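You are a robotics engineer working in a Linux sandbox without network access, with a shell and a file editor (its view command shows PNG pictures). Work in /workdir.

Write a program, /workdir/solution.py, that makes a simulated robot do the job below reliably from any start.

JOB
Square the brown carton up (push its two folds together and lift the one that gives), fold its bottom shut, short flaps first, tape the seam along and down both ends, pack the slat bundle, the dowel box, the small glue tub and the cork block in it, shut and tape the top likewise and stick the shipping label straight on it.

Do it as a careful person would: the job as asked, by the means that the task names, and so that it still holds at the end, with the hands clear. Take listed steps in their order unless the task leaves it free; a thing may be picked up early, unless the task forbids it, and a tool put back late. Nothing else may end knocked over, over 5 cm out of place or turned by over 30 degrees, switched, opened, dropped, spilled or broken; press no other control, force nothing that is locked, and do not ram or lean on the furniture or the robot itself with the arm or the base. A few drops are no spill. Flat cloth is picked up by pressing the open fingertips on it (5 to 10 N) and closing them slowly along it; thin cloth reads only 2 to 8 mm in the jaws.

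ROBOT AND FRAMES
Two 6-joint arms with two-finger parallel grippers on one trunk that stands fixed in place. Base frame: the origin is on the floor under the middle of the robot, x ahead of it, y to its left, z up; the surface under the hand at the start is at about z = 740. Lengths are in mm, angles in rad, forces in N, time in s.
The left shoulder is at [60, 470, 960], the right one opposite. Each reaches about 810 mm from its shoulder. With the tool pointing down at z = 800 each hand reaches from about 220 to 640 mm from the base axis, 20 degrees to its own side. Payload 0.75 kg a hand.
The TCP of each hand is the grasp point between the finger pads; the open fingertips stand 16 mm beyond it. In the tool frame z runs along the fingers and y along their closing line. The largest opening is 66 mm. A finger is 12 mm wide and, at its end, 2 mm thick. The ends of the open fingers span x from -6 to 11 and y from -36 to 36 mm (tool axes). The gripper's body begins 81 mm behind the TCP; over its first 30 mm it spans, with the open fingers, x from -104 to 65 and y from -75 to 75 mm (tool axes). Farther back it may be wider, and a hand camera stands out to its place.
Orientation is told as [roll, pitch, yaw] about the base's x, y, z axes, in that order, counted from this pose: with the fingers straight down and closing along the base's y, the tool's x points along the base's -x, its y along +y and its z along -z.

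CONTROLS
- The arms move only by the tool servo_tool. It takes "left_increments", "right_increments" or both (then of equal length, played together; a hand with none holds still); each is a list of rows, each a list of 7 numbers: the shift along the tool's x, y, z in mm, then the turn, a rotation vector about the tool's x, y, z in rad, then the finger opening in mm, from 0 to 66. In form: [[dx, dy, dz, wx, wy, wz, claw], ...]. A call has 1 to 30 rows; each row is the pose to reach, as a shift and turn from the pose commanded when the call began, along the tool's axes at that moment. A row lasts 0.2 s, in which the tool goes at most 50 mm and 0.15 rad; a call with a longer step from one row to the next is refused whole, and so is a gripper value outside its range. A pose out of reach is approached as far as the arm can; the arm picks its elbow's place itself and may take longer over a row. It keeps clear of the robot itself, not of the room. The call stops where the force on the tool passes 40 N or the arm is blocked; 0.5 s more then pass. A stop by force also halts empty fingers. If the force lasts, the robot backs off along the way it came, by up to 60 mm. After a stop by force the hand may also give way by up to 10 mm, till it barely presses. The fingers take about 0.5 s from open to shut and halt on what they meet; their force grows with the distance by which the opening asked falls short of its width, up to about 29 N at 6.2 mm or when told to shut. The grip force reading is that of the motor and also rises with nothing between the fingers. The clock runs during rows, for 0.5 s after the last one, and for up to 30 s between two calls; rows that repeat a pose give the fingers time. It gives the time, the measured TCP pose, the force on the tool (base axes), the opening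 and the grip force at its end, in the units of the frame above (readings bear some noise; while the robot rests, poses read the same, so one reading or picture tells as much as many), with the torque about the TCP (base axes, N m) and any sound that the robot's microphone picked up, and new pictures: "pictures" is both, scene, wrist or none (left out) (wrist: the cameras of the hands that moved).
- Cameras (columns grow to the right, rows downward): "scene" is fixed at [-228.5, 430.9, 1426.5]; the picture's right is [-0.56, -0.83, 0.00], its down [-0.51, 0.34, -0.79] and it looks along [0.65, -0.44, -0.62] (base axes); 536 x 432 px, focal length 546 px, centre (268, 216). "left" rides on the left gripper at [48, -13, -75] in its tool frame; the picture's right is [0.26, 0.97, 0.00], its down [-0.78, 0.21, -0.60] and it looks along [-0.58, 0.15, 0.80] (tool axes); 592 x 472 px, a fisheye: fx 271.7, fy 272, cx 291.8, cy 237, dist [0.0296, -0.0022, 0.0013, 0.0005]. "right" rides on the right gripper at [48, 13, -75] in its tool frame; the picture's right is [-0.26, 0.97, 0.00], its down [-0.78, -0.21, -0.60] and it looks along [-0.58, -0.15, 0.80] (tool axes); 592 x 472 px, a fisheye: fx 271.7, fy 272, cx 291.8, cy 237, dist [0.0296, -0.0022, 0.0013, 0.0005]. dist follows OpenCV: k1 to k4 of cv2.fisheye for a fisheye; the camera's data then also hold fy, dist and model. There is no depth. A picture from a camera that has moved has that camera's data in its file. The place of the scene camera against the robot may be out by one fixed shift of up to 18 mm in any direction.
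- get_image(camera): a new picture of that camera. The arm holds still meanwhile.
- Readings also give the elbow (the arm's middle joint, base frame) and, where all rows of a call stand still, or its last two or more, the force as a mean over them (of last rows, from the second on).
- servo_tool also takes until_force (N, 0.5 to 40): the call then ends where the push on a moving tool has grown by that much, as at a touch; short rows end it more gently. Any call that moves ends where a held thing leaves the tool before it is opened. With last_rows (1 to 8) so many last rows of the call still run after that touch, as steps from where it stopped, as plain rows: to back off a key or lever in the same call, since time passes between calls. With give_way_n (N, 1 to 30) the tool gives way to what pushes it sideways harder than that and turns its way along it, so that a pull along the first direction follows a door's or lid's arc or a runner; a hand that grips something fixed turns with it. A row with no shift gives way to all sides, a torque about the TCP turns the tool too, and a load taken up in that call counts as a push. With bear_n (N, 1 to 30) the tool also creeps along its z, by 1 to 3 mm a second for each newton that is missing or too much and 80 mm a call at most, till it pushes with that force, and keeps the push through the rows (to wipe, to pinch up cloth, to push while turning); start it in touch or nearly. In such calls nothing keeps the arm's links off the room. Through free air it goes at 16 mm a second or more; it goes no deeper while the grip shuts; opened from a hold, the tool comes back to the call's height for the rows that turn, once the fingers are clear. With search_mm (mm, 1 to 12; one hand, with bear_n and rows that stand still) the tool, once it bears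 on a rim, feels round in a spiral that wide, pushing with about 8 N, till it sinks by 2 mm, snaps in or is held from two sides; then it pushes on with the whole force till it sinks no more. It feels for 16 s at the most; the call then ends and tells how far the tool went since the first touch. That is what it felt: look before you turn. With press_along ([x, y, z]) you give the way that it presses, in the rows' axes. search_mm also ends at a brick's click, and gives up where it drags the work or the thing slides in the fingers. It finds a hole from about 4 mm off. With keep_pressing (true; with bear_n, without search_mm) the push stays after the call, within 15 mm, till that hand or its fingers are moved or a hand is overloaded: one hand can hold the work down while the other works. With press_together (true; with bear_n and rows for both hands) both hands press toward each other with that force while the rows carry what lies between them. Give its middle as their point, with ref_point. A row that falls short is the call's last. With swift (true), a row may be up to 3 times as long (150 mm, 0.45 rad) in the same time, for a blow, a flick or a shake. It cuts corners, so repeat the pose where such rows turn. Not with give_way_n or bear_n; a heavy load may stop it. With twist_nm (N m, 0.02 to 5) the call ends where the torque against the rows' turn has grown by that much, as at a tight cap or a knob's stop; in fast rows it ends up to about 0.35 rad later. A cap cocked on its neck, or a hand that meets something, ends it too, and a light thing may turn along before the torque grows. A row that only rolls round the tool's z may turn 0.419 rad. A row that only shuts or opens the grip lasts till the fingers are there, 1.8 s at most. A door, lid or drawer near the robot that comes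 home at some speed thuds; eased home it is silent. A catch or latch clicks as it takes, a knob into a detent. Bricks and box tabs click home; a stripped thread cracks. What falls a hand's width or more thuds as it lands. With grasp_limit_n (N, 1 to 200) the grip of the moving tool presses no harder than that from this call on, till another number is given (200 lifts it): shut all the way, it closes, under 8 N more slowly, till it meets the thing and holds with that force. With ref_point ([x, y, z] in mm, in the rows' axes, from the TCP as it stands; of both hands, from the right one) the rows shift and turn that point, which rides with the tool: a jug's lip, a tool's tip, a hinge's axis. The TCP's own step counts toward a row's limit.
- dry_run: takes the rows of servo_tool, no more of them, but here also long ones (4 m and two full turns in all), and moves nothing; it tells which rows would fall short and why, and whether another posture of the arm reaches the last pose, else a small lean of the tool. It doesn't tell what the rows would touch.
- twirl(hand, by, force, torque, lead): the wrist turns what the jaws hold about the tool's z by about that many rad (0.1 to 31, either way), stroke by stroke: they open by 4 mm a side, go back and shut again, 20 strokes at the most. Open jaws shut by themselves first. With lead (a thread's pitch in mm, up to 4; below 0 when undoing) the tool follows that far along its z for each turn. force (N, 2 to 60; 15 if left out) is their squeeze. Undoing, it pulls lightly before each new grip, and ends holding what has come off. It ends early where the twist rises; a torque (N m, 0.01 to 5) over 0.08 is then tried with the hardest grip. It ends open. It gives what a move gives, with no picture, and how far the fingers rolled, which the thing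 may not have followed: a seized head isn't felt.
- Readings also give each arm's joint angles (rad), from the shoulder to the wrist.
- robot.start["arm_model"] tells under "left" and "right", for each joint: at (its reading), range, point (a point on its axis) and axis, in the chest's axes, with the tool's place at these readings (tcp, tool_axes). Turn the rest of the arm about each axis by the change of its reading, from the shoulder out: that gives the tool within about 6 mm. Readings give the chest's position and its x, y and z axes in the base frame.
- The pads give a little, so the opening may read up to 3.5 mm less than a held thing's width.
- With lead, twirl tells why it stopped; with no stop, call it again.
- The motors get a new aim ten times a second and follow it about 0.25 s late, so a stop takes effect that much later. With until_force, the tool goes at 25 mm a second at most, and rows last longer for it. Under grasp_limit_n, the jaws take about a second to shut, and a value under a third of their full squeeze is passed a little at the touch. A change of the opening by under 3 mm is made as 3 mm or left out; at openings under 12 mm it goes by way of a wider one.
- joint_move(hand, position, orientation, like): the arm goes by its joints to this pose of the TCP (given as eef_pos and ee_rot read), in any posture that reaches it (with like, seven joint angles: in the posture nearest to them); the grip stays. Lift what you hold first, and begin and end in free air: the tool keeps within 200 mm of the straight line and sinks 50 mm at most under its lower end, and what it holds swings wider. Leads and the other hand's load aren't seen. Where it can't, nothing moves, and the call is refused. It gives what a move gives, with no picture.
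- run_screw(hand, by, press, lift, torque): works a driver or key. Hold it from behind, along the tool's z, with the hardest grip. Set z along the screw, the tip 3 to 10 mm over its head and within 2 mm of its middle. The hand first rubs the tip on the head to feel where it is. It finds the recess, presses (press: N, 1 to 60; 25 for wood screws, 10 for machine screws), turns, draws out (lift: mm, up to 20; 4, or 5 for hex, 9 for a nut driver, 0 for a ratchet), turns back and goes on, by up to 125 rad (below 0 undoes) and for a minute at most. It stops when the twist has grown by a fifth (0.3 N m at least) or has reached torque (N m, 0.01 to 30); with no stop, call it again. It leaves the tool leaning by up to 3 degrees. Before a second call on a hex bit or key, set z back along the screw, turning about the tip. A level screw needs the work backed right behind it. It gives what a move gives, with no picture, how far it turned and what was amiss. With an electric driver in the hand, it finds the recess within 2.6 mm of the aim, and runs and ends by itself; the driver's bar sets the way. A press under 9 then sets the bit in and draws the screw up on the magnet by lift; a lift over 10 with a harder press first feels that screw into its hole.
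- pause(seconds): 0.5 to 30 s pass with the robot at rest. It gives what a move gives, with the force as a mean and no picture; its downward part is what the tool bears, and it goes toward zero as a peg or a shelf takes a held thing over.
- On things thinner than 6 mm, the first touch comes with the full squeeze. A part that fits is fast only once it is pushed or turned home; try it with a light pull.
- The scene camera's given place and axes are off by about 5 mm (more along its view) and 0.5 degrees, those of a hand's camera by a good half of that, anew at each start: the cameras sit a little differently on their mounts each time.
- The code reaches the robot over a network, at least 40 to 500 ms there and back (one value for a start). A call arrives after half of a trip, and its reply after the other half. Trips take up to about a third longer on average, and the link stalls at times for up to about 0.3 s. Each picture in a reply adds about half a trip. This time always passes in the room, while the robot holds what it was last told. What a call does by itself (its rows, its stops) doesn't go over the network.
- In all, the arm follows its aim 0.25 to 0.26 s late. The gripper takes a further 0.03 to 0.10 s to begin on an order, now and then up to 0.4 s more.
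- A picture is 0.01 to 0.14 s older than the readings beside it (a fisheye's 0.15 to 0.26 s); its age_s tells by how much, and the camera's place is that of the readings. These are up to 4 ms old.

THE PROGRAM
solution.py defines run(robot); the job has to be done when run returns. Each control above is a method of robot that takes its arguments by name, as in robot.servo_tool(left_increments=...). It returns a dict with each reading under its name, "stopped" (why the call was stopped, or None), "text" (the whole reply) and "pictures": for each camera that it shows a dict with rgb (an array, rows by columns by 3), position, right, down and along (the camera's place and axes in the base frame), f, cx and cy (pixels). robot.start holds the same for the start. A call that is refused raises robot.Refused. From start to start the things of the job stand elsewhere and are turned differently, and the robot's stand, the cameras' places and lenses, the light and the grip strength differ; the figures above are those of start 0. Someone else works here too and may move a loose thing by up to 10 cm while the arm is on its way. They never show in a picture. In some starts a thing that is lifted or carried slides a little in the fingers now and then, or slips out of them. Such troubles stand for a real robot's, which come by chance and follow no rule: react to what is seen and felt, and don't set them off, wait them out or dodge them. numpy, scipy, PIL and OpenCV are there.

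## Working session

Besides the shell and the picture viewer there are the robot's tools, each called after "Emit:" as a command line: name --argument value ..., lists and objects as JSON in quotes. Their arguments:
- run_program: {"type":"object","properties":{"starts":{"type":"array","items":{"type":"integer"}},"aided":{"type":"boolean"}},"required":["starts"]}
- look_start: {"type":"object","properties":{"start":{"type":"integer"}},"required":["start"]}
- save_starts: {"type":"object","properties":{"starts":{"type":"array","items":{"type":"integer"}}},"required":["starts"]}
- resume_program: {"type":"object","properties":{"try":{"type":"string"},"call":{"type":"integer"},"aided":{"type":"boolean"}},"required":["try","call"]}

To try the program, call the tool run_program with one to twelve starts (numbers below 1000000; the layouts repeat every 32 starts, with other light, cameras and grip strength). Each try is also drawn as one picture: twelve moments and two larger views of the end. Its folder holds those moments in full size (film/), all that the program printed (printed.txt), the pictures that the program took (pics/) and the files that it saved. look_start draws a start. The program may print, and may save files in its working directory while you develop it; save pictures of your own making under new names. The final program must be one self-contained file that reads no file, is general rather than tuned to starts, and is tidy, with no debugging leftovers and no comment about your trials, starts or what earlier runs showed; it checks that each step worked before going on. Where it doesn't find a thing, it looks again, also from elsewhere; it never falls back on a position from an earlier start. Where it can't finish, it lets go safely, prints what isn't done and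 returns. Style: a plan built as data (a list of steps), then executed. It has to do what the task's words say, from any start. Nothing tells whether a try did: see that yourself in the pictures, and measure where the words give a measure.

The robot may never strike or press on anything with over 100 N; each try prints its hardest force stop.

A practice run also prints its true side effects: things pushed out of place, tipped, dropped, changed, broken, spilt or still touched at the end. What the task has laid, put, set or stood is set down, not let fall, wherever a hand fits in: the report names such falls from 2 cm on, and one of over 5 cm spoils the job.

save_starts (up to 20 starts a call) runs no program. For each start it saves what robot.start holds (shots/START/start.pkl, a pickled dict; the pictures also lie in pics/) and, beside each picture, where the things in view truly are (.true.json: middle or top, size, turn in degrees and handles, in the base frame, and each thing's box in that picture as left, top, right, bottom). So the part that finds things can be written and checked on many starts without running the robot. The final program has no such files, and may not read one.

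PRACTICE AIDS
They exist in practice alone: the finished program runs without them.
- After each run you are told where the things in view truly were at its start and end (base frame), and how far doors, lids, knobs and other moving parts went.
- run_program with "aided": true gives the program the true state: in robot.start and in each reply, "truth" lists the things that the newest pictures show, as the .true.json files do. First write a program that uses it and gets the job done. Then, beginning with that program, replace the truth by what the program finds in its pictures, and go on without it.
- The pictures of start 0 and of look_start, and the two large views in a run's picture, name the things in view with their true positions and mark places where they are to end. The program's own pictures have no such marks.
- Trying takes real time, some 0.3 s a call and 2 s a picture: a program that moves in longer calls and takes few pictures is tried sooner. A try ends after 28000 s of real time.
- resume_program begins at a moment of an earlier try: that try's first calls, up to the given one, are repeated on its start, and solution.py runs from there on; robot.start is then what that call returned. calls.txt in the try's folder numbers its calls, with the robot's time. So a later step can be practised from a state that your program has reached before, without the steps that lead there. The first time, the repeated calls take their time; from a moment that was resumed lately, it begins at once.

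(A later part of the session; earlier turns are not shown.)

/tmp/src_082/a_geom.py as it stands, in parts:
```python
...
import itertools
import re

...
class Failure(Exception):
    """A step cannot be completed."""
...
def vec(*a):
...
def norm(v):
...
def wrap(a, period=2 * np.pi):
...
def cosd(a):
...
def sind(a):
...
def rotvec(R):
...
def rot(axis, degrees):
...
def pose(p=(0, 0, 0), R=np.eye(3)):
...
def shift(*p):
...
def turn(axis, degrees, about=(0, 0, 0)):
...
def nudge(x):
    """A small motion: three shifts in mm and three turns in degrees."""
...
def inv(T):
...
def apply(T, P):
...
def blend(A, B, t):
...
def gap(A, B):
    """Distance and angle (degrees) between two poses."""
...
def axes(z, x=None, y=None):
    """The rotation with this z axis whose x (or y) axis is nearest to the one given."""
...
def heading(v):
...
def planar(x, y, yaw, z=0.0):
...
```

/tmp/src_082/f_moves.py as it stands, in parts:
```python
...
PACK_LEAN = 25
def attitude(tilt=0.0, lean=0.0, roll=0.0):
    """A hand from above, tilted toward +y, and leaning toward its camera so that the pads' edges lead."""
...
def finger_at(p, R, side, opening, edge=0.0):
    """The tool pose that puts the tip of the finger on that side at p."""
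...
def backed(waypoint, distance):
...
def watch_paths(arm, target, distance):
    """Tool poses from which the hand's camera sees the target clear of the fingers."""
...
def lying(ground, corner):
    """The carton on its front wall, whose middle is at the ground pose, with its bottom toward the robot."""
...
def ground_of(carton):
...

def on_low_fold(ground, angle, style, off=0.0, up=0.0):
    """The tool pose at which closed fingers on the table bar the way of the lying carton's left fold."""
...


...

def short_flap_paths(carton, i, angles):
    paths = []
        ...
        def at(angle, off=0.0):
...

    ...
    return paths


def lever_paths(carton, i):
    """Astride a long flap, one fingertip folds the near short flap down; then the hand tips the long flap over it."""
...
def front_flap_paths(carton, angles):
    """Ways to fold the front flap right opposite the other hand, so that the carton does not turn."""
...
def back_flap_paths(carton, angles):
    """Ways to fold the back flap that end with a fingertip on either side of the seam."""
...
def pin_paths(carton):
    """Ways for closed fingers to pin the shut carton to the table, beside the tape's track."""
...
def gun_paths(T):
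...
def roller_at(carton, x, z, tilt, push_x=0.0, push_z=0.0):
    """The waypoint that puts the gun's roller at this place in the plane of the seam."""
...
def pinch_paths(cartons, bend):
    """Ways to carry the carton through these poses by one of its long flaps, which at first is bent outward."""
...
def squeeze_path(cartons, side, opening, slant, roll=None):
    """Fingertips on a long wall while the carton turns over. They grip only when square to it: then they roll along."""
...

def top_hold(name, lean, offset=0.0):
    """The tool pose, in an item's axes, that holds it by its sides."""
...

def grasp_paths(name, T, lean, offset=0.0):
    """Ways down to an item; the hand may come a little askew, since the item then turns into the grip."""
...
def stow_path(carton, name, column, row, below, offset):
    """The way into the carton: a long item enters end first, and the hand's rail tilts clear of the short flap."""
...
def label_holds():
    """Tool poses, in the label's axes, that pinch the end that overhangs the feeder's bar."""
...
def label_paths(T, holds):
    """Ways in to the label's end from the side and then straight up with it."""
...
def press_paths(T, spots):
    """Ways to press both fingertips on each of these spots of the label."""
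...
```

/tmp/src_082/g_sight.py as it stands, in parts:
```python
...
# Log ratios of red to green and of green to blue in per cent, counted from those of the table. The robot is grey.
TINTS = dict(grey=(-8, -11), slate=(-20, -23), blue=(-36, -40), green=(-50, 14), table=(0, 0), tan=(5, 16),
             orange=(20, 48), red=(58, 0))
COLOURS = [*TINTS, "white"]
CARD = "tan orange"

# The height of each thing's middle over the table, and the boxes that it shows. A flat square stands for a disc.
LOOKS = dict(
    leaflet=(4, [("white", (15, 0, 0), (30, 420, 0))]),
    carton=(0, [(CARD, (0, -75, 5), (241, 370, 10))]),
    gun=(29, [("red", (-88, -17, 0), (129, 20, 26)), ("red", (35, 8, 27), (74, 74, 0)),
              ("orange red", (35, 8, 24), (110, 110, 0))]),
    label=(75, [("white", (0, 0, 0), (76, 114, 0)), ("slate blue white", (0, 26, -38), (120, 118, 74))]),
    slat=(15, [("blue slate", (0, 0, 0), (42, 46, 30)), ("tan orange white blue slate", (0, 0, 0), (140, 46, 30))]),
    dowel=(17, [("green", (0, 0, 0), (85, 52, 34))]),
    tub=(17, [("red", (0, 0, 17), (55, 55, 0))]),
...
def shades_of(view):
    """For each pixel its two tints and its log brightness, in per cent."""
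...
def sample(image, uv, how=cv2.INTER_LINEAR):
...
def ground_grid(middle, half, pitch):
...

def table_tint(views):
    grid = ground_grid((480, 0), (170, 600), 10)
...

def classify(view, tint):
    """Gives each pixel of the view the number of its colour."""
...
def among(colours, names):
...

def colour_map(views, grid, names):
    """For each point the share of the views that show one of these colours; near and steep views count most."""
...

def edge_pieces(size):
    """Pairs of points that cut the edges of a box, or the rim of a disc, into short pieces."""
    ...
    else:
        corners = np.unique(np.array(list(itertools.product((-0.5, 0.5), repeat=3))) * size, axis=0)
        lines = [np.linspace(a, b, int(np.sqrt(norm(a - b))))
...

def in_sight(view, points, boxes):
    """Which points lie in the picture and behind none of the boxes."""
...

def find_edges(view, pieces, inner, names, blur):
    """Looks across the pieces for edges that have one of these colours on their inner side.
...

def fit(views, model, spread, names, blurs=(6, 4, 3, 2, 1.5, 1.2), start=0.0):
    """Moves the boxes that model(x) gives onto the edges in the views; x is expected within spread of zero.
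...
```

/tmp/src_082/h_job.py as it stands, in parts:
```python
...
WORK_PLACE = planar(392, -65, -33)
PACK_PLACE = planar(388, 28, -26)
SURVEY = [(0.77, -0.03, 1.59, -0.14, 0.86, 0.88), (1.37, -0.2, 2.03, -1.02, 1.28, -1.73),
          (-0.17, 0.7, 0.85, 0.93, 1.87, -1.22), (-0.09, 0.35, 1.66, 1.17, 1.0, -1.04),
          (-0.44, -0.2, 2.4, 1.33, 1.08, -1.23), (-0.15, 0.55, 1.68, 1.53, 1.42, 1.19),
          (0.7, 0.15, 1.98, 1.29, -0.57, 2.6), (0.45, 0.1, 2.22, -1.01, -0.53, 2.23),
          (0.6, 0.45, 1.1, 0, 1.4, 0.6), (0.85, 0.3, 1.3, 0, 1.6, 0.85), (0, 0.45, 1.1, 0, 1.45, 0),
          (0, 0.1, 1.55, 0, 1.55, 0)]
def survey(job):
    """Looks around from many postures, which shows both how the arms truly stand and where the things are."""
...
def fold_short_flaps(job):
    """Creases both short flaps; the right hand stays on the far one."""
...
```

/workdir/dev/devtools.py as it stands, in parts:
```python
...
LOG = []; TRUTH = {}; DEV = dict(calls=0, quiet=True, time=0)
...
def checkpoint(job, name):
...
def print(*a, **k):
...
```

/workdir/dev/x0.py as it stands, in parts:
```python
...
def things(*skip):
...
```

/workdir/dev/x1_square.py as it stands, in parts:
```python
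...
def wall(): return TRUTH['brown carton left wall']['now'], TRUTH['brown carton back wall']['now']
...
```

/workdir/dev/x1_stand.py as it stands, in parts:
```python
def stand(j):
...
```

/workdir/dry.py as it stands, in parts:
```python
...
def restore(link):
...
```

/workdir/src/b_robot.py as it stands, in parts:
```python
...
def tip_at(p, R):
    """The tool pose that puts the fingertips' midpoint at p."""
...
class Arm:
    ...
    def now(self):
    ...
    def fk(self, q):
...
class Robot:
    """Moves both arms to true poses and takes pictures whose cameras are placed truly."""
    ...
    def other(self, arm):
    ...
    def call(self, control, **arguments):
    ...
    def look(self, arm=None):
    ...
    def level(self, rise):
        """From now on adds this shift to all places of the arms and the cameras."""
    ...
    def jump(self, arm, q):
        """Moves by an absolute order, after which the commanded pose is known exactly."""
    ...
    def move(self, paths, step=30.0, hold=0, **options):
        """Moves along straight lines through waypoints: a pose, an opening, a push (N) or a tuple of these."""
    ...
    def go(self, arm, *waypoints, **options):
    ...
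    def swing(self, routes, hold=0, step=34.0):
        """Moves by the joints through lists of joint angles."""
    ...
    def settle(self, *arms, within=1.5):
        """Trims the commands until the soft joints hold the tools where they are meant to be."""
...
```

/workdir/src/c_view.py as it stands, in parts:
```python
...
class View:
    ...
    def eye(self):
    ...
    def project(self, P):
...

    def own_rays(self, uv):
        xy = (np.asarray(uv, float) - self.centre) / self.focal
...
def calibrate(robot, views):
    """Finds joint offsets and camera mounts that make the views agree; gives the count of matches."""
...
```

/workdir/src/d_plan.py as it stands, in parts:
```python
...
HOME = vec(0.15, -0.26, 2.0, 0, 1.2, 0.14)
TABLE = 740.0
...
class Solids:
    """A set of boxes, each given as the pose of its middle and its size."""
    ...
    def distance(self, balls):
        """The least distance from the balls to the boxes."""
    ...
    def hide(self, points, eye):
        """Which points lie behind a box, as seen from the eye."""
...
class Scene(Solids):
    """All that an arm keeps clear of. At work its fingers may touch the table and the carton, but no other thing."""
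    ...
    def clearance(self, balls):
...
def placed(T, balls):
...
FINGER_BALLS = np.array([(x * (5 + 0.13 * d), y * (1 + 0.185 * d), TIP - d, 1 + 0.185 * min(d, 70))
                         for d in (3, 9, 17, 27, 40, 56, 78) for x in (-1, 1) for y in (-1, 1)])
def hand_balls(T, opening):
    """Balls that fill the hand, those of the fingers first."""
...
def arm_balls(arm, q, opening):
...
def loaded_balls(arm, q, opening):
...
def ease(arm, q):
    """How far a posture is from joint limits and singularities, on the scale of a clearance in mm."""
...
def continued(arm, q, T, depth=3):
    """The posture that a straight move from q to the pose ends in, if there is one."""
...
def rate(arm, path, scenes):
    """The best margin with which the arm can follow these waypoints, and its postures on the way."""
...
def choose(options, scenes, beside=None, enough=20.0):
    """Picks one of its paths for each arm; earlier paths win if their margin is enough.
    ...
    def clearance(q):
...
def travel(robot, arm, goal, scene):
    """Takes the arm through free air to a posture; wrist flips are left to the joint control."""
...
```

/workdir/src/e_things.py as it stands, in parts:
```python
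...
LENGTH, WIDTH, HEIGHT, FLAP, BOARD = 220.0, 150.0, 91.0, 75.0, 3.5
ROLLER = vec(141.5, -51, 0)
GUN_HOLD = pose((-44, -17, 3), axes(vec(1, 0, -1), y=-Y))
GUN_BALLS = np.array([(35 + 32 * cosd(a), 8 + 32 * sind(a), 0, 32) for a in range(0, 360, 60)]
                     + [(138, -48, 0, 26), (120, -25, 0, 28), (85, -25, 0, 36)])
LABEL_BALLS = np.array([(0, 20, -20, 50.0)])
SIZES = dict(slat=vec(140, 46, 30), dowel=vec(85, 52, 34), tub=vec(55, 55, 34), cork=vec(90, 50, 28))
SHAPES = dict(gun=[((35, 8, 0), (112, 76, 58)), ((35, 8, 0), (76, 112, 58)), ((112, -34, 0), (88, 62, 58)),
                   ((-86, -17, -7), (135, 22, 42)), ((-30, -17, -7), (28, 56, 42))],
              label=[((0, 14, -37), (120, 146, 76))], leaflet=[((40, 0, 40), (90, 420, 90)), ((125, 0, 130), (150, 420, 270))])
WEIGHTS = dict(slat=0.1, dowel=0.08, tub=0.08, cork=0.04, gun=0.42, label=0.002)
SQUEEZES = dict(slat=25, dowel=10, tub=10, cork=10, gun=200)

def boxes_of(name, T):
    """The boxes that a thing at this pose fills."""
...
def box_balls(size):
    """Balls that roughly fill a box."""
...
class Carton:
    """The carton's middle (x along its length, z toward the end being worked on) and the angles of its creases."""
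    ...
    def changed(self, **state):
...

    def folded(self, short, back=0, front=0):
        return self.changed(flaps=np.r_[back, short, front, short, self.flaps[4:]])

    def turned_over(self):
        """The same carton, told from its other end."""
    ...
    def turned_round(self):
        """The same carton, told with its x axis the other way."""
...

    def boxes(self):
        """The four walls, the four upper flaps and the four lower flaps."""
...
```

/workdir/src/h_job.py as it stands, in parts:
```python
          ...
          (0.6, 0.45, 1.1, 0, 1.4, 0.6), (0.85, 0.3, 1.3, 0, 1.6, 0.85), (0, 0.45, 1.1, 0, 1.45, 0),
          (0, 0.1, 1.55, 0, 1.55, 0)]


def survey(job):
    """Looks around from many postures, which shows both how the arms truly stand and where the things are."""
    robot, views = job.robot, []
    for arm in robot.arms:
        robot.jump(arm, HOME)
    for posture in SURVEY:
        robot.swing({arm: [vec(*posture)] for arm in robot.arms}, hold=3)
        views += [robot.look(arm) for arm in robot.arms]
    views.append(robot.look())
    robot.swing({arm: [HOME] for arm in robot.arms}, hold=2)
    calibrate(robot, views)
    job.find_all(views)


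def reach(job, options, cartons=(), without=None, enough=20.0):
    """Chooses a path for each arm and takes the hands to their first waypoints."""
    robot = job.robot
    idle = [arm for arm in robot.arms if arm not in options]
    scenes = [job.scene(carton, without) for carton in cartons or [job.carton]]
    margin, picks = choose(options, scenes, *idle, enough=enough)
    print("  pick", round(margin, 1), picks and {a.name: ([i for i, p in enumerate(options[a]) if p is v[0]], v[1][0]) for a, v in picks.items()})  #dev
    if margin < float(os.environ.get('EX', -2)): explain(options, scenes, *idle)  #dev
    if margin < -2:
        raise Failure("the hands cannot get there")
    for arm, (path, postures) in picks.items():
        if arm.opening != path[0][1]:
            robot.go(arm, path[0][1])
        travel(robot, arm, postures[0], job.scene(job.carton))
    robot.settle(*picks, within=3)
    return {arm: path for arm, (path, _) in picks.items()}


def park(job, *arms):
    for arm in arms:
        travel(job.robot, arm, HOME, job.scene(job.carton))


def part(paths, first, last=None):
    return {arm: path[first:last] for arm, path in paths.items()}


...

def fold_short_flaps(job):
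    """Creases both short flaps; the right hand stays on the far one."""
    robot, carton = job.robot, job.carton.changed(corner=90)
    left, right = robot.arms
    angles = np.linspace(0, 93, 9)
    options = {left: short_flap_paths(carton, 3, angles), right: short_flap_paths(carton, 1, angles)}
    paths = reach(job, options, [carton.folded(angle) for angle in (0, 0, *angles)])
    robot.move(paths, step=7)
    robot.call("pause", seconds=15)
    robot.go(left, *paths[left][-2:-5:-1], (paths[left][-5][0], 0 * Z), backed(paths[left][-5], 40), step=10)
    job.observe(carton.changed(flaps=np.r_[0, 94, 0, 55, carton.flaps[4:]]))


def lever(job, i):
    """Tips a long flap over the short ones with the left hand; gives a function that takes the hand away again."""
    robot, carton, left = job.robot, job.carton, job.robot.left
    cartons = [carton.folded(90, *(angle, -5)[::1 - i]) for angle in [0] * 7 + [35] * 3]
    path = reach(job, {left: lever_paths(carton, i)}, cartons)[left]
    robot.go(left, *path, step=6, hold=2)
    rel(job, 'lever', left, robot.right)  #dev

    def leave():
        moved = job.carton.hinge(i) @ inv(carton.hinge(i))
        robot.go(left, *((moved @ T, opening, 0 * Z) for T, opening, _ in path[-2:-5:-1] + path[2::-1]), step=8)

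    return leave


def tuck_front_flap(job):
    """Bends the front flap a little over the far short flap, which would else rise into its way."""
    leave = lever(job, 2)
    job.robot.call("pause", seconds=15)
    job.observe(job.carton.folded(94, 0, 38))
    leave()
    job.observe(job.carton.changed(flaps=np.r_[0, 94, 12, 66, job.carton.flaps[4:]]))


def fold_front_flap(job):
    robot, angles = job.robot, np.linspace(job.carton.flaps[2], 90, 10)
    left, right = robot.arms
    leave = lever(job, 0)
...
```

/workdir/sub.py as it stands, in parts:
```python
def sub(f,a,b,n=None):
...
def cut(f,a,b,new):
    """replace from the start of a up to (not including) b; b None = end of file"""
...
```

View /workdir/v/a.png

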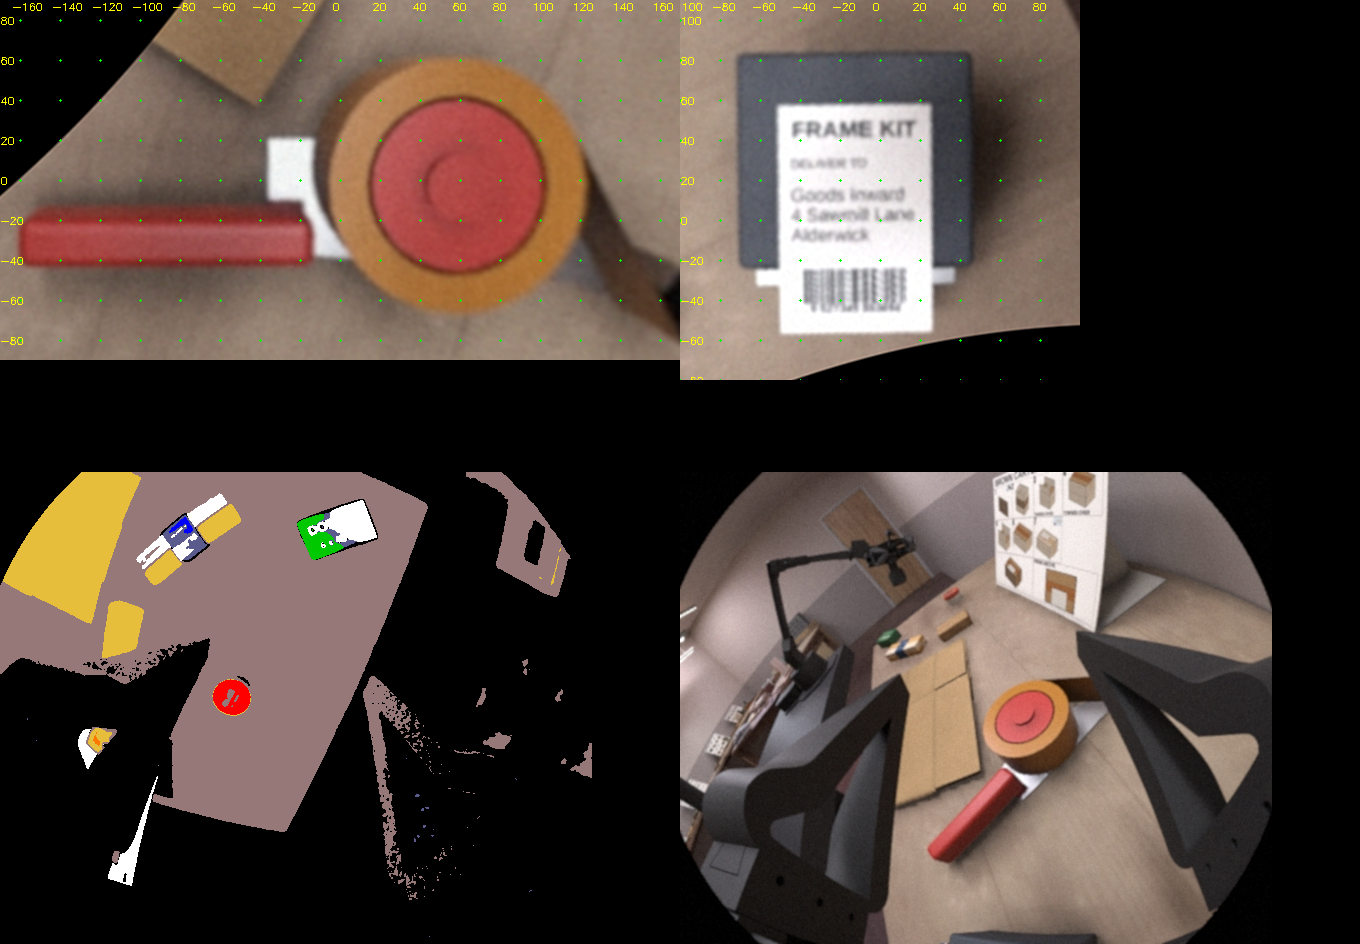

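```bash
cd /workdir && cat > /tmp/e.py <<'E'
from sub import *
sub('src/e_things.py','((-30, -17, -7), (28, 56, 42))','((-20, -9, -25), (36, 62, 8))')
sub('src/e_things.py',''' leaflet=[((40, 0, 40), (90, 420, 90)), ((125, 0, 130), (150, 420, 270))])''','''
              leaflet=[((97 + 19 * i, 0, 29 + 67 * i), (194 - 38 * i, 420, 67)) for i in range(4)])''')
sub('src/e_things.py','''    def boxes(self):''','''    def hull(self):
        """The upright box around the carton."""
        frame = planar(0, 0, heading(self.T[:3, 0]))
        corners = np.concatenate([apply(inv(frame) @ T, CORNERS * size) for T, size in self.boxes()])
        return frame @ shift((corners.min(0) + corners.max(0)) / 2), np.ptp(corners, axis=0)

    def boxes(self):''')
sub('src/e_things.py','ROLLER = vec','CORNERS = np.array(list(itertools.product((-0.5, 0.5), repeat=3)))\nROLLER = vec')
f='src/g_sight.py'
sub(f,'green=(-50, 14), table=(0, 0), tan=(5, 16),\n             orange','green=(-50, 14), mint=(-29, -3), table=(0, 0),\n             tan=(5, 16), orange')
sub(f,'("green", (0','("green mint", (0')
sub(f,'np.array(list(itertools.product((-0.5, 0.5), repeat=3))) * size','CORNERS * size')
cut(f,'def table_tint','def classify','''def table_tint(views, points):
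    shades = np.array([sample(shades_of(view), view.project(points)) for view in views])
    return np.median(shades[shades[..., 2] > np.percentile(shades[..., 2], 95) - 45], 0)[:2]


''')
cut(f,'def colour_map','def edge_pieces','''def colour_map(views, grid, names, screens=()):
    """For each point the share of the views that show one of these colours; near and steep views count most."""
    votes, total, screens = 0, 0, Solids(screens)
    for view in views:
        colours, sight = sample(view.colours, view.project(grid), cv2.INTER_NEAREST), view.eye - grid
        shown = (colours > 0) & ~screens.hide(grid.reshape(-1, 3), view.eye).reshape(colours.shape)
        weight = shown * (300 * sight[..., 2] / norm(sight) ** 2) ** 4
        votes, total = votes + weight * among(colours, names), total + weight
    return np.float32(votes / (total + 1e-4))


def search(views, looks, near=None, turns=(), screens=(), pitch=4.0):
    """The likeliest poses of a thing: anywhere on the table, or near a pose and turned from it by one of these."""
    height, parts = looks
    if near is None:
        grid, yaws = ground_grid(*TABLE_AREA, pitch), np.arange(-180, 180, 7.5)
    else:
        grid, yaws = ground_grid(near[:2, 3], (130 + parts[0][2][0],) * 2, pitch), heading(near[:, 0]) + turns
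    scores = np.zeros((len(yaws), *grid.shape[:2]))
    for names, centre, size in parts:
        seen = colour_map(views, grid + (height + centre[2] + size[2] / 2) * Z, names, screens)
        span = pitch * ((norm(vec(*centre[:2])) + norm(vec(*size[:2])) / 2 + 24) // pitch)
        around = ground_grid((pitch / 2, pitch / 2), (span + pitch / 2,) * 2, pitch)
        for score, yaw in zip(scores, yaws):
            local = (around @ rot(Z, yaw) - centre)[..., :2]
            out = norm(local) - size[0] / 2 if size[0] == size[1] else (abs(local) - vec(*size[:2]) / 2).max(2)
            inside, rim = out < 0, (out >= 0) & (out < 16)
            score += cv2.filter2D(seen, -1, inside / inside.sum() - rim / rim.sum(), borderType=cv2.BORDER_REPLICATE)
    for _ in range(3):
        k, i, j = np.unravel_index(scores.argmax(), scores.shape)
        if scores[k, i, j] > 0.12 * len(parts):
            yield planar(*grid[i, j, :2], yaws[k], TABLE + height)
        scores[:, norm(grid - grid[i, j]) < 40] = -1


''')
sub(f,'CARD = "tan orange"\n','CARD = "tan orange"\nTABLE_AREA = (490, 0), (340, 720)\n')
cut(f,'def in_sight','def find_edges','')
cut(f,'def fit(views',None,'''def fit(views, model, spread, names, screens, blurs, start=0.0):
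    """Moves the boxes that model(x) gives onto the edges in the views; x is expected within spread of zero.

    Gives a score, the share of the edges that were found, and x.
    """
    x, boxes = spread * 0 + start, model(spread * 0)
    local = [edge_pieces(size) for _, size in boxes]
    owner, local = np.repeat(range(len(boxes)), list(map(len, local))), np.concatenate(local)

    def place(x):
        boxes = model(x)
        T = np.array([T for T, _ in boxes])[owner]
        return local @ T[:, :3, :3].transpose(0, 2, 1) + T[:, None, :3, 3], T[:, :3, 3], boxes

    for n, blur in enumerate(blurs):
        pieces, inner, boxes = place(x)
        middles, solids = pieces.mean(1), Solids([*boxes, *screens])
        if n % 4 == 0:
            motion = np.stack([place(x + e)[0].mean(1) - middles for e in np.eye(len(x))], -1)
        A, b, found, missed = np.diag(spread ** -2.0), -x / spread ** 2, 0, 0
        for view in views:
            k = view.frames(middles) & ~solids.hide(middles, view.eye)
            if k.any():
                across, off, sure, shown = find_edges(view, pieces[k], inner[k], names, blur)
                J = np.einsum("ni,nij->nj", across, motion[k])
                JW = J.T * sure / (sure + 0.3)
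                A, b = A + JW @ J, b + JW @ off
                found, missed = found + np.minimum(sure, 1)[shown].sum(), missed + np.maximum(1 - sure, 0)[shown].sum()
        x = x + 1.2 * np.linalg.solve(A, b)
    return found - missed / 2 - 2 * np.log1p((x / spread) ** 2).sum(), found / (found + missed + 8), x


def best(fits):
    return max(fits, key=lambda result: result[0], default=(0, 0, None))


def fit_thing(views, name, T, spread, screens=()):
    """The score, the share of edges found and the pose of the thing's best match near T."""
    parts = LOOKS[name][1]
    *marks, x = fit(views, lambda x: [(T @ nudge(x) @ shift(*middle), vec(*size)) for _, middle, size in parts],
                    spread, " ".join(names for names, _, _ in parts), screens, (6, 4, 3, 2, 1.5, 1.2, 1.2))
    return *marks, T @ nudge(x)


def fit_carton(views, carton, spread, screens=()):
    """Likewise for the carton; the spread is that of its place (3), attitude (3), corner and upper flaps (4)."""
    def varied(x):
        T = shift(carton.T[:3, 3]) @ nudge(x) @ pose(R=carton.T[:3, :3])
        return Carton(T, carton.corner + x[6], carton.flaps + np.r_[x[7:], np.zeros(4)])

    def fits(starts, blurs):
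        return [fit(views, lambda x: varied(x).boxes(), spread, CARD, screens, blurs, start) for start in starts]

    coarse, fine, each = (9, 7, 5, 4, 3, 2, 1.5, 1.5), (5, 3, 2, 1.5), np.eye(len(spread))
    match = best(fits([0], coarse))
    for i in np.flatnonzero(spread[:7] > 5):
        if match[1] < 0.55:
            match = best([match, *fits([match[2] + k * spread * each[i] for k in (-1.2, 1.2)], coarse)])
    for i in 7 + np.flatnonzero(spread[7:] > 5):
        changes = np.linspace(0, 90, 6) - carton.flaps[i - 7]
        starts = [match[2] + (change - match[2][i]) * each[i] for change in changes if abs(change) < 2.5 * spread[i]]
        match = best([match, *fits(starts, fine)])
    return *match[:2], varied(match[2])
''')
sub('src/c_view.py','''    def own_rays(self''','''    def frames(self, P):
        uv = self.project(P)
        return (uv > 0).all(-1) & (uv < self.rgb.shape[1::-1]).all(-1)

    def own_rays(self''')
E
./py /tmp/e.py && git mv 2>/dev/null; mv src/h_job.py src/i_steps.py && cat > src/h_state.py <<'E'


# ---------------------------------------------------------------- what is known

RESTING = vec(12, 12, 2, 0.2, 0.2, 7)
ALOFT = vec(10, 10, 10, 4, 4, 6)
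IN_HAND = vec(6, 1.5, 6, 2, 6, 2)
SEEN = 0.28


def upright(T, height):
    return planar(*T[:2, 3], heading(T[:, 0]), height)


class Job:
    """The robot, and where the carton and the other things were last seen."""

    def __init__(self, link):
        self.robot = Robot(link)
        self.things, self.held, self.tints = {}, {}, {}
        self.carton, self.mishaps, self.gun_home, self.gun_place, self.ground = None, [], None, None, None

    def find_all(self, views):
        """Finds the table's colour, height and extent, and all things on it."""
        grid = ground_grid(*TABLE_AREA, 10).reshape(-1, 3)
        bare = (abs(grid - (480, 0, TABLE)) < (170, 600, 1)).all(1)
        for arm in (*self.robot.arms, None):
            own = [view for view in views if view.arm is arm]
            if arm is None:
                bare &= colour_map([view for view in views if view.arm], grid, "table") > 0.8
            self.tints[arm] = table_tint(own, grid[bare])
            for view in own:
                classify(view, self.tints[view.arm])
        found = {}
        for name in LOOKS:
            _, share, found[name] = best(fit_thing(views, name, T, RESTING + 6 * np.eye(6)[2])
                                         for T in search(views, LOOKS[name]))
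            print('  F', name, round(share, 2), end='')  #dev
            if share < SEEN:
                raise Failure(f"the {name} is not to be seen")
        self.robot.level(np.median([TABLE + LOOKS[name][0] - T[2, 3] for name, T in found.items()]) * Z)
        found = {name: upright(T, TABLE + LOOKS[name][0]) for name, T in found.items()}
        for name in ("carton", "leaflet"):
            found[name] = found[name] @ turn(Z, 180 * (found[name][0, 0] < 0), LOOKS[name][1][0][1])
        self.carton, self.things, self.gun_home = lying(found.pop("carton"), 2), found, found["gun"]
        corners = np.concatenate([apply(T, CORNERS * size) for T, size in self.boxes()])
        self.ground = cv2.convexHull(np.float32(corners[:, :2]))

    def boxes(self, without=None):
        return [box for name, T in self.things.items() if name != without for box in boxes_of(name, T)]

    def scene(self, carton=None, without=None):
        work = boxes_of(without, self.things[without]) if without in self.things else []
        return Scene((carton or self.carton).boxes() + work, self.boxes(without))

    def glance(self, *arms):
        """Pictures from these hands and from the scene camera."""
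        return [classify(self.robot.look(arm), self.tints[arm]) for arm in (None, *arms)]

    def observe(self, *expected, spread=RESTING, corner=4, flaps=0):
        """Finds the carton near one of these states; corner and flaps tell by how many degrees they are in doubt."""
        views, screens = self.glance(*self.robot.arms), self.boxes()
        spread, expected = np.r_[spread, corner, np.ones(4) + flaps], expected or [self.carton]
        fits = [fit_carton(views, carton, spread, screens) for carton in expected]
        for carton in expected if best(fits)[1] < 0.5 else ():
            T, size = carton.hull()
            looks = T[2, 3] - TABLE, [(CARD, (0, 0, level * size[2]), size * (1, 1, 0)) for level in (-0.4, 0, 0.4)]
            fits += [fit_carton(views, carton.changed(T=moved @ inv(T) @ carton.T), spread, screens)
                     for moved in search(views, looks, T, np.arange(-35, 36, 7), screens)]
        _, share, carton = best(fits)
        report_carton(self, views, expected, best(fits))  #dev
        if share < SEEN:
            raise Failure("the carton is not where it should be")
        self.carton = carton
        return carton

    def spot(self, name, views, anywhere=False):
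        """Looks for a thing near its last place; tells whether the views show it."""
        near, screens = self.things[name], [self.carton.hull(), *self.boxes(name)]
        turns = np.zeros(1) if name == "tub" else np.arange(-82.5, 91, 7.5)
        guesses = search(views, LOOKS[name], None if anywhere else near, turns, screens)
        guesses = [upright(near, TABLE + LOOKS[name][0]), *guesses]
        score, share, T = best(fit_thing(views, name, T, RESTING, screens) for T in guesses)
        report_thing(self, name, score, share, T)  #dev
        if share > SEEN:
            self.things[name] = T
        return share > SEEN

    def hold(self, arm, name, grip):
        """Notes that the hand holds a thing at this pose in the tool's axes."""
        balls = box_balls(SIZES[name]) if name in SIZES else dict(gun=GUN_BALLS, label=LABEL_BALLS)[name]
        self.things.pop(name, None)
        self.held[arm], arm.load, arm.cargo = (name, grip), (WEIGHTS[name], grip[:3, 3]), placed(grip, balls)

    def see_grip(self, arm):
        """The pose in the tool's axes at which the hand's camera shows the held thing."""
        name, grip = self.held[arm]
        score, share, T = fit_thing(self.glance(arm), name, arm.now @ grip, IN_HAND, self.carton.boxes())
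        report_grip(self, arm, score, share, T)  #dev
        return inv(arm.now) @ T if share > SEEN else grip

    def let_go(self, arm, waypoint):
        name, grip = self.held.pop(arm)
        self.things[name], arm.load, arm.cargo = arm.aim @ grip, (0.0, 0 * Z), arm.cargo[:0]
        self.robot.go(arm, waypoint, hold=3)
E
python3 - <<'E'
import json,glob
for s in range(0,32,1):
    th={}
    for c in ['scene','left','right']:
        for t in json.load(open(f'/workdir/shots/{s}/pics/000_{c}.true.json'))['things']: th.setdefault(t['name'],t)
    l=th.get('leaflet'); print(s,l and (l['centre'][:2],l['yaw']),[ (int(th[n]['centre'][0]),int(th[n]['centre'][1])) for n in ('slat bundle','dowel box','small glue tub','cork block','shipping label') if n in th])
E
```

```text
0 None [(485, 258), (342, 241), (594, 128), (408, 394), (438, -535)]
1 None [(515, 337), (382, 453), (750, 412), (675, 229), (642, -399)]
2 None [(395, 321), (339, 501), (599, 429), (546, 237), (396, -437)]
3 None [(366, 324), (344, 459), (578, 335), (446, 533), (393, -426)]
4 None [(487, 263), (466, 383), (589, 445), (710, 353), (478, -455)]
5 None [(466, 394), (420, 503), (696, 239), (682, 426), (610, -351)]
6 None [(372, 364), (328, 547), (505, 551), (518, 361), (482, -364)]
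7 None [(392, 342), (538, 524), (534, 377), (679, 153), (543, -395)]
8 None [(480, 361), (372, 490), (350, 337), (605, 232), (552, -498)]
9 None [(433, 175), (434, 341), (639, 296), (571, 196), (534, -564)]
10 None [(370, 307), (331, 418), (510, 393), (574, 178), (503, -483)]
11 None [(356, 212), (557, 235), (613, 369), (678, 191), (543, -495)]
12 None [(690, 188), (393, 274), (594, 371), (486, 302), (543, -495)]
13 None [(381, 344), (387, 486), (497, 477), (548, 347), (449, -406)]
14 None [(652, 448), (559, 525), (511, 415), (653, 209), (543, -395)]
15 None [(451, 364), (431, 476), (609, 54), (610, 206), (493, -445)]
16 None [(572, 187), (343, 318), (555, 487), (389, 450), (404, -354)]
17 None [(372, 325), (437, 462), (581, 483), (622, 191), (394, -417)]
18 None [(427, 387), (373, 518), (509, 478), (554, 576), (489, -360)]
19 None [(457, 171), (517, 351), (354, 304), (509, -571)]
20 None [(279, 285), (607, 399), (503, 197), (593, 205), (329, -475)]
21 None [(421, 221), (624, 302), (493, 389), (533, 256), (631, -584)]
22 None [(359, 326), (352, 495), (461, 299), (541, 463), (493, -395)]
23 None [(433, 440), (551, 217), (361, 293), (596, 404), (477, -427)]
24 None [(621, 138), (471, 353), (347, 415), (629, 287), (493, -495)]
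25 None [(613, 396), (630, 198), (496, 197), (318, 439), (409, -521)]
26 None [(505, 263), (337, 395), (505, 418), (550, 101), (542, -469)]
27 None [(669, 221), (424, 431), (698, 361), (596, 365), (545, -418)]
28 None [(471, 339), (669, 334), (588, 217), (319, 467), (532, -424)]
29 None [(601, 235), (449, 251), (623, 342), (516, 387), (520, -482)]
30 None [(508, 407), (536, 547), (696, 169), (649, 368), (481, -422)]
31 None [(527, 299), (385, 332), (536, 433), (678, 329), (649, -482)]
```

```bash
cd /workdir && ls src && cat > /tmp/e.py <<'E'
from sub import *
sub('src/e_things.py','label=[((0, 14, -37)','feeder=[((0, 14, -37)')
sub('src/g_sight.py','    label=(75,','    feeder=(75,')
sub('src/h_state.py','''        self.things, self.held, self.tints = {}, {}, {}
        self.carton, self.mishaps, self.gun_home, self.gun_place, self.ground = None, [], None, None, None
''','''        self.carton, self.mishaps = None, []
        self.things, self.held, self.ways_back = {}, {}, {}
        self.tints, self.ground, self.gun_home = {}, None, None
''')
f='src/f_moves.py'
cut(f,'def on_low_fold','def short_flap_paths','''def arc_force(angle):
    """The forces inward and downward that raise the right fold and keep the fingertip in its groove."""
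    down, moment = np.interp(angle, (12, 32, 58, 95), (2, 6, 9, 10)), np.interp(angle, (12, 32, 95), (200, 400, 550))
    return ((down * cosd(angle) + moment / WIDTH) / sind(angle), down) if angle < 100 else (0, 5)


def on_low_fold(ground, angle, style, off=0.0, up=0.0):
    """The waypoint at which closed fingers on the table bar the way of the lying carton's left fold."""
    inward, down = arc_force(angle)
    T = ground @ tip_at((0, LENGTH / 2 + 2 + off, 1 + up), attitude(np.interp(angle, (45, 85), (32, 44)), *style))
    return T, 0.0, (off == 0) * (-(inward + 0.3 * down) * ground[:3, 1] - 1.5 * Z)


def on_high_fold(ground, angle, style, off=0.0, up=0.0):
    """The waypoint at which the pad of the outer finger bears on the lying carton's right fold."""
    inward, down = arc_force(angle)
    fold = (0, -LENGTH / 2 - 2 - WIDTH * cosd(angle) - off, 4 + WIDTH * sind(angle) + up)
    T = ground @ finger_at(fold, attitude(-np.interp(angle, (0, 100), (15, 40)), *style), -Y, 66)
    return T, 66.0, (off == 0) * (inward * ground[:3, 1] - down * Z)


def squaring_paths(stages):
    """For the left and the right hand, ways to take the lying carton through these ground poses and corner angles."""
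    lows, highs = [], []
    barred, end = [stage for stage in stages[1:] if stage[1] < 100], stages[-1][0]
    for style in itertools.product((0, 12, -12, 24, -24), (0, 180)):
        lows.append([on_low_fold(*stages[0], style, 8, up) for up in (45, 0)]
                    + [on_low_fold(*stage, style) for stage in barred]
                    + [on_low_fold(*barred[-1], style, *away) for away in ((15, 6), (90, 55), (170, 90))])
        highs.append([on_high_fold(*stages[0], style, 8, up) for up in (45, 0)]
                     + [on_high_fold(*stage, style) for stage in (*stages[1:], (end, 120), (end, 104))]
                     + [on_high_fold(end, angle, style, 0.1, up) for angle, up in ((104, 0), (95, 2), (88, 20), (84, 70))])
    return lows, highs


''')
sub(f,'def top_hold','''def shove_paths(cartons):
    """Ways for both fingertips to push the shut carton through these poses by its front wall."""
    return [[(carton.T @ tip_at((0, -WIDTH / 2 - off, up), attitude(-tilt, 0, roll)), 66.0)
             for carton, off, up in zip(cartons, (30, 30, 11, 11), (80, 0, 0, 0))]
            for tilt in (30, 45) for roll in (90, -90)]


def top_hold''')
f='src/i_steps.py'
cut(f,'def survey(job)','def fold_short_flaps','''def survey(job):
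    """Looks around from many postures, which shows both how the arms truly stand and where the things are."""
    robot, views = job.robot, []
    for arm in robot.arms:
        robot.jump(arm, HOME)
    for aside in (0, 0.15, -0.15):
        for posture in (*SURVEY, HOME):
            robot.swing({arm: [posture + aside * vec(0, 0, 0, 0, 0, 4)] for arm in robot.arms}, hold=3)
            views += [robot.look(arm) for arm in robot.arms]
        views.append(robot.look())
        if calibrate(robot, views) > 150 and job.find_all(views):
            return
        views.clear()
    raise Failure("not all things are to be seen")


def reach(job, options, cartons=(), without=None, enough=20.0):
    """Chooses a path for each arm and takes the hands to their first waypoints; gives the numbers of the paths."""
    robot = job.robot
    idle = [arm for arm in robot.arms if arm not in options]
    scenes = [job.scene(carton, without) for carton in cartons or [job.carton]]
    margin, picks = choose(options, scenes, *idle, enough=enough)
    print("  pick", round(margin, 1), *[f"{a.name[0]}{v[0]}" for a, v in (picks or {}).items()])  #dev
    if margin < float(os.environ.get('EX', -2)): explain(options, scenes, *idle)  #dev
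    if margin < -2:
        raise Failure("the hands cannot get there")
    for arm, (number, postures) in picks.items():
        if arm.opening != options[arm][number][0][1]:
            robot.go(arm, options[arm][number][0][1])
        travel(robot, arm, postures[0], job.scene())
    robot.settle(*picks, within=3)
    return {arm: number for arm, (number, _) in picks.items()}


def enter(job, arm, paths, **how):
    """Takes one hand to the start of the best of these paths, and gives that path."""
    return paths[reach(job, {arm: paths}, **how)[arm]]


def approach(job, ways, **how):
    """Takes the hands to the carton, looks at it again and gives their paths for where it is now.

    For a carton, ways gives the paths that are open to each arm and the states that it goes through.
    """
    for _ in range(4):
        planned = job.carton
        numbers = reach(job, *ways(planned), **how)
        if near(job.observe().T, planned.T):
            options = ways(job.carton)[0]
            return {arm: options[arm][number] for arm, number in numbers.items()}
    raise Failure("the carton does not stay in its place")


def margin_of(job, options, cartons=(None,), without=None, enough=20.0):
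    return choose(options, [job.scene(carton, without) for carton in cartons], enough=enough)[0]


def near(A, B, distance=14, angle=5):
    return max(gap(A, B) / vec(distance, angle)) < 1


def require(fact, complaint):
    if not fact:
        raise Failure(complaint)


def park(job, *arms):
    for arm in arms or job.robot.arms:
        if abs(arm.q - HOME).max() > 0.1:
            travel(job.robot, arm, HOME, job.scene())


def part(paths, first, last=None):
    return {arm: path[first:last] for arm, path in paths.items()}


def withdraw(robot, arm, distance=60, way=None):
    """Ends a push and draws the hand back, or the given way, as far as the arm easily can."""
    way = -arm.aim[:3, 2] if way is None else way
    poses = (shift(d * way) @ arm.aim for d in np.linspace(distance, 8, 8))
    robot.go(arm, 0 * Z, next((T for T in poses if continued(arm, arm.q, T) is not None), arm.aim), step=15, hold=1)


def watch(job, arm, target, distance=330):
    """Points the hand's camera at the target, if the arm can."""
    paths = watch_paths(arm, target, distance)
    if arm not in job.held and choose({arm: paths}, [job.scene()], job.robot.other(arm))[0] > 10:
        enter(job, arm, paths)
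        job.robot.go(arm, arm.aim)


def locate(job, arm, name):
    """Where a thing is now; if it is not seen at once, the hand goes to look for it."""
    last = job.things[name][:3, 3]
    for n, target in enumerate([None, last, *(last + rot(Z, a) @ (120 * X) for a in (0, 120, 240))]):
        if n:
            watch(job, arm, target)
        if job.spot(name, job.glance(arm), anywhere=n > 1):
            return job.things[name]
    raise Failure(f"the {name} is not to be seen")


def at_work(height=HEIGHT / 2 + FLAP):
    return shift(0, 0, TABLE + height) @ WORK_PLACE


def at_packing():
    return Carton(shift(0, 0, TABLE + HEIGHT / 2 + 2) @ PACK_PLACE, 90, [0] * 4 + [90] * 4)


def work_room():
    """Balls that fill the room on the table in which the carton is going to stand."""
    return np.concatenate([placed(shift(0, 0, TABLE + 20) @ T, box_balls(vec(LENGTH + 14, WIDTH + 14, 40)))
                           for T in (WORK_PLACE, PACK_PLACE)])


def free_spot(job, name, taken, middle, yaws, rating):
    """A pose for the thing on the table, away from all else and from the taken balls, that is rated well."""
    T, balls = job.things[name], np.concatenate([placed(*box) for box in filled(name)])
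    solids, spots = Solids([job.carton.hull(), *job.boxes(name)]), []
    for x, y, _ in ground_grid(middle, (160, 240), 25).reshape(-1, 3):
        if x > 335 and cv2.pointPolygonTest(job.ground, (x, y), True) > 25:
            for spot in (planar(x, y, yaw, T[2, 3]) for yaw in yaws):
                room = min(solids.distance(placed(spot, balls)), Solids(boxes_of(name, spot)).distance(taken), 45)
                spots.append((room - norm(vec(x, y) - middle) / 12, room, spot))
    rated = ((min(room - 15, rating(spot)), spot) for _, room, spot in sorted(spots, key=lambda s: -s[0])[:50])
    margin, spot = max(rated, key=lambda r: r[0], default=(-np.inf, None))
    print('  spot', name, round(margin, 1), spot is not None and (spot[:2, 3].round(), round(heading(spot[:, 0]))))  #dev
    require(margin > -10, f"there is no free spot for the {name}")
    return spot


def move_item(job, name, taken):
    """Puts an item where it is out of the way and can be taken the way it is packed."""
    arm = job.robot.left
    T = locate(job, arm, name)

    def margin(T, lean, count=None):
        return margin_of(job, {arm: grasp_paths(name, T, lean)[:count]}, without=name, enough=8)

    lean = max((35, 43, 50, 12), key=lambda lean: margin(T, lean))
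    spot = free_spot(job, name, taken, (470, 380), range(0, 180, 45),
                     lambda T: min(margin(T, lean, 2), packing_margin(job, name, T, 2)))
    pick(job, arm, name, lambda T: grasp_paths(name, T, lean), top_hold(name, lean))
    set_down(job, arm, grasp_paths(name, shift(0, 0, 2) @ spot, lean)[:2])
    locate(job, arm, name)


def packing_margin(job, name, T, count=None):
    paths = grasp_paths(name, T, PACK_LEAN, SLOTS[name][3])[:count]
    return margin_of(job, {job.robot.left: paths}, [at_packing()], name, enough=8)


def make_room(job):
    """Moves what lies where the carton is going to stand, or where the hands must get at its folds."""
    left, right = job.robot.arms
    hands = [hand_balls(*on_fold(ground_of(job.carton), 2, (0, 0), 10)[:2]) for on_fold in (on_low_fold, on_high_fold)]
    taken = np.concatenate([work_room() + (0, 0, 0, 12), *hands])

    def in_the_way(name):
        return Solids(boxes_of(name, job.things[name])).distance(taken) < 8

    def gun_margin(T):
        return min(margin_of(job, {right: gun_paths(T)}, [carton], "gun", 10) for carton in (job.carton, Carton(at_work(), 90)))

    for name in filter(in_the_way, SIZES):
        move_item(job, name, taken)
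    if in_the_way("gun") or gun_margin(job.things["gun"]) < 5:
        before_label = placed(job.things["feeder"], np.array([(0, -130, 0, 40)]))
        spot = free_spot(job, "gun", np.r_[taken, before_label], (540, -350), range(-45, 46, 15), gun_margin)
        take_gun(job)
        set_down(job, right, gun_paths(spot))
        locate(job, right, "gun")
    park(job)


def break_open(job, low, high):
    """Pushes the folds together and lifts the right one. It gives only if the fingertip is on its upper board."""
    robot, ground = job.robot, ground_of(job.carton) @ shift(8 * Y)
    left, right = robot.arms
    inward = ground[:3, 1]
    robot.move({left: [shift(0, 0, 14) @ low], right: [shift(0, 0, 5) @ high]}, step=12, hold=2)
    robot.settle(left, right)
    robot.move({left: [(low, -5 * Z)], right: [(shift(0, 0, -10) @ high, -5 * Z)]}, step=4, hold=4)
    print('  touch', round(left.now[2, 3] - low[2, 3], 1), round(right.now[2, 3] - high[2, 3] + 9.2, 1))  #dev
    require(left.now[2, 3] < low[2, 3] + 6 and right.now[2, 3] < high[2, 3] - 1, "the fingers do not reach the table")
    low, high = (shift(0, 0, arm.now[2, 3] - T[2, 3]) @ T for arm, T in ((left, low), (right, high)))
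    outcomes = lying(ground, 12), lying(ground, 2), lying(ground @ turn(X, -4, LENGTH / 2 * Y), 2)
    for height, force in ((9, 22), (10.5, 22), (7.5, 22), (12, 24), (9.5, 25), (11, 25), (8, 25)):
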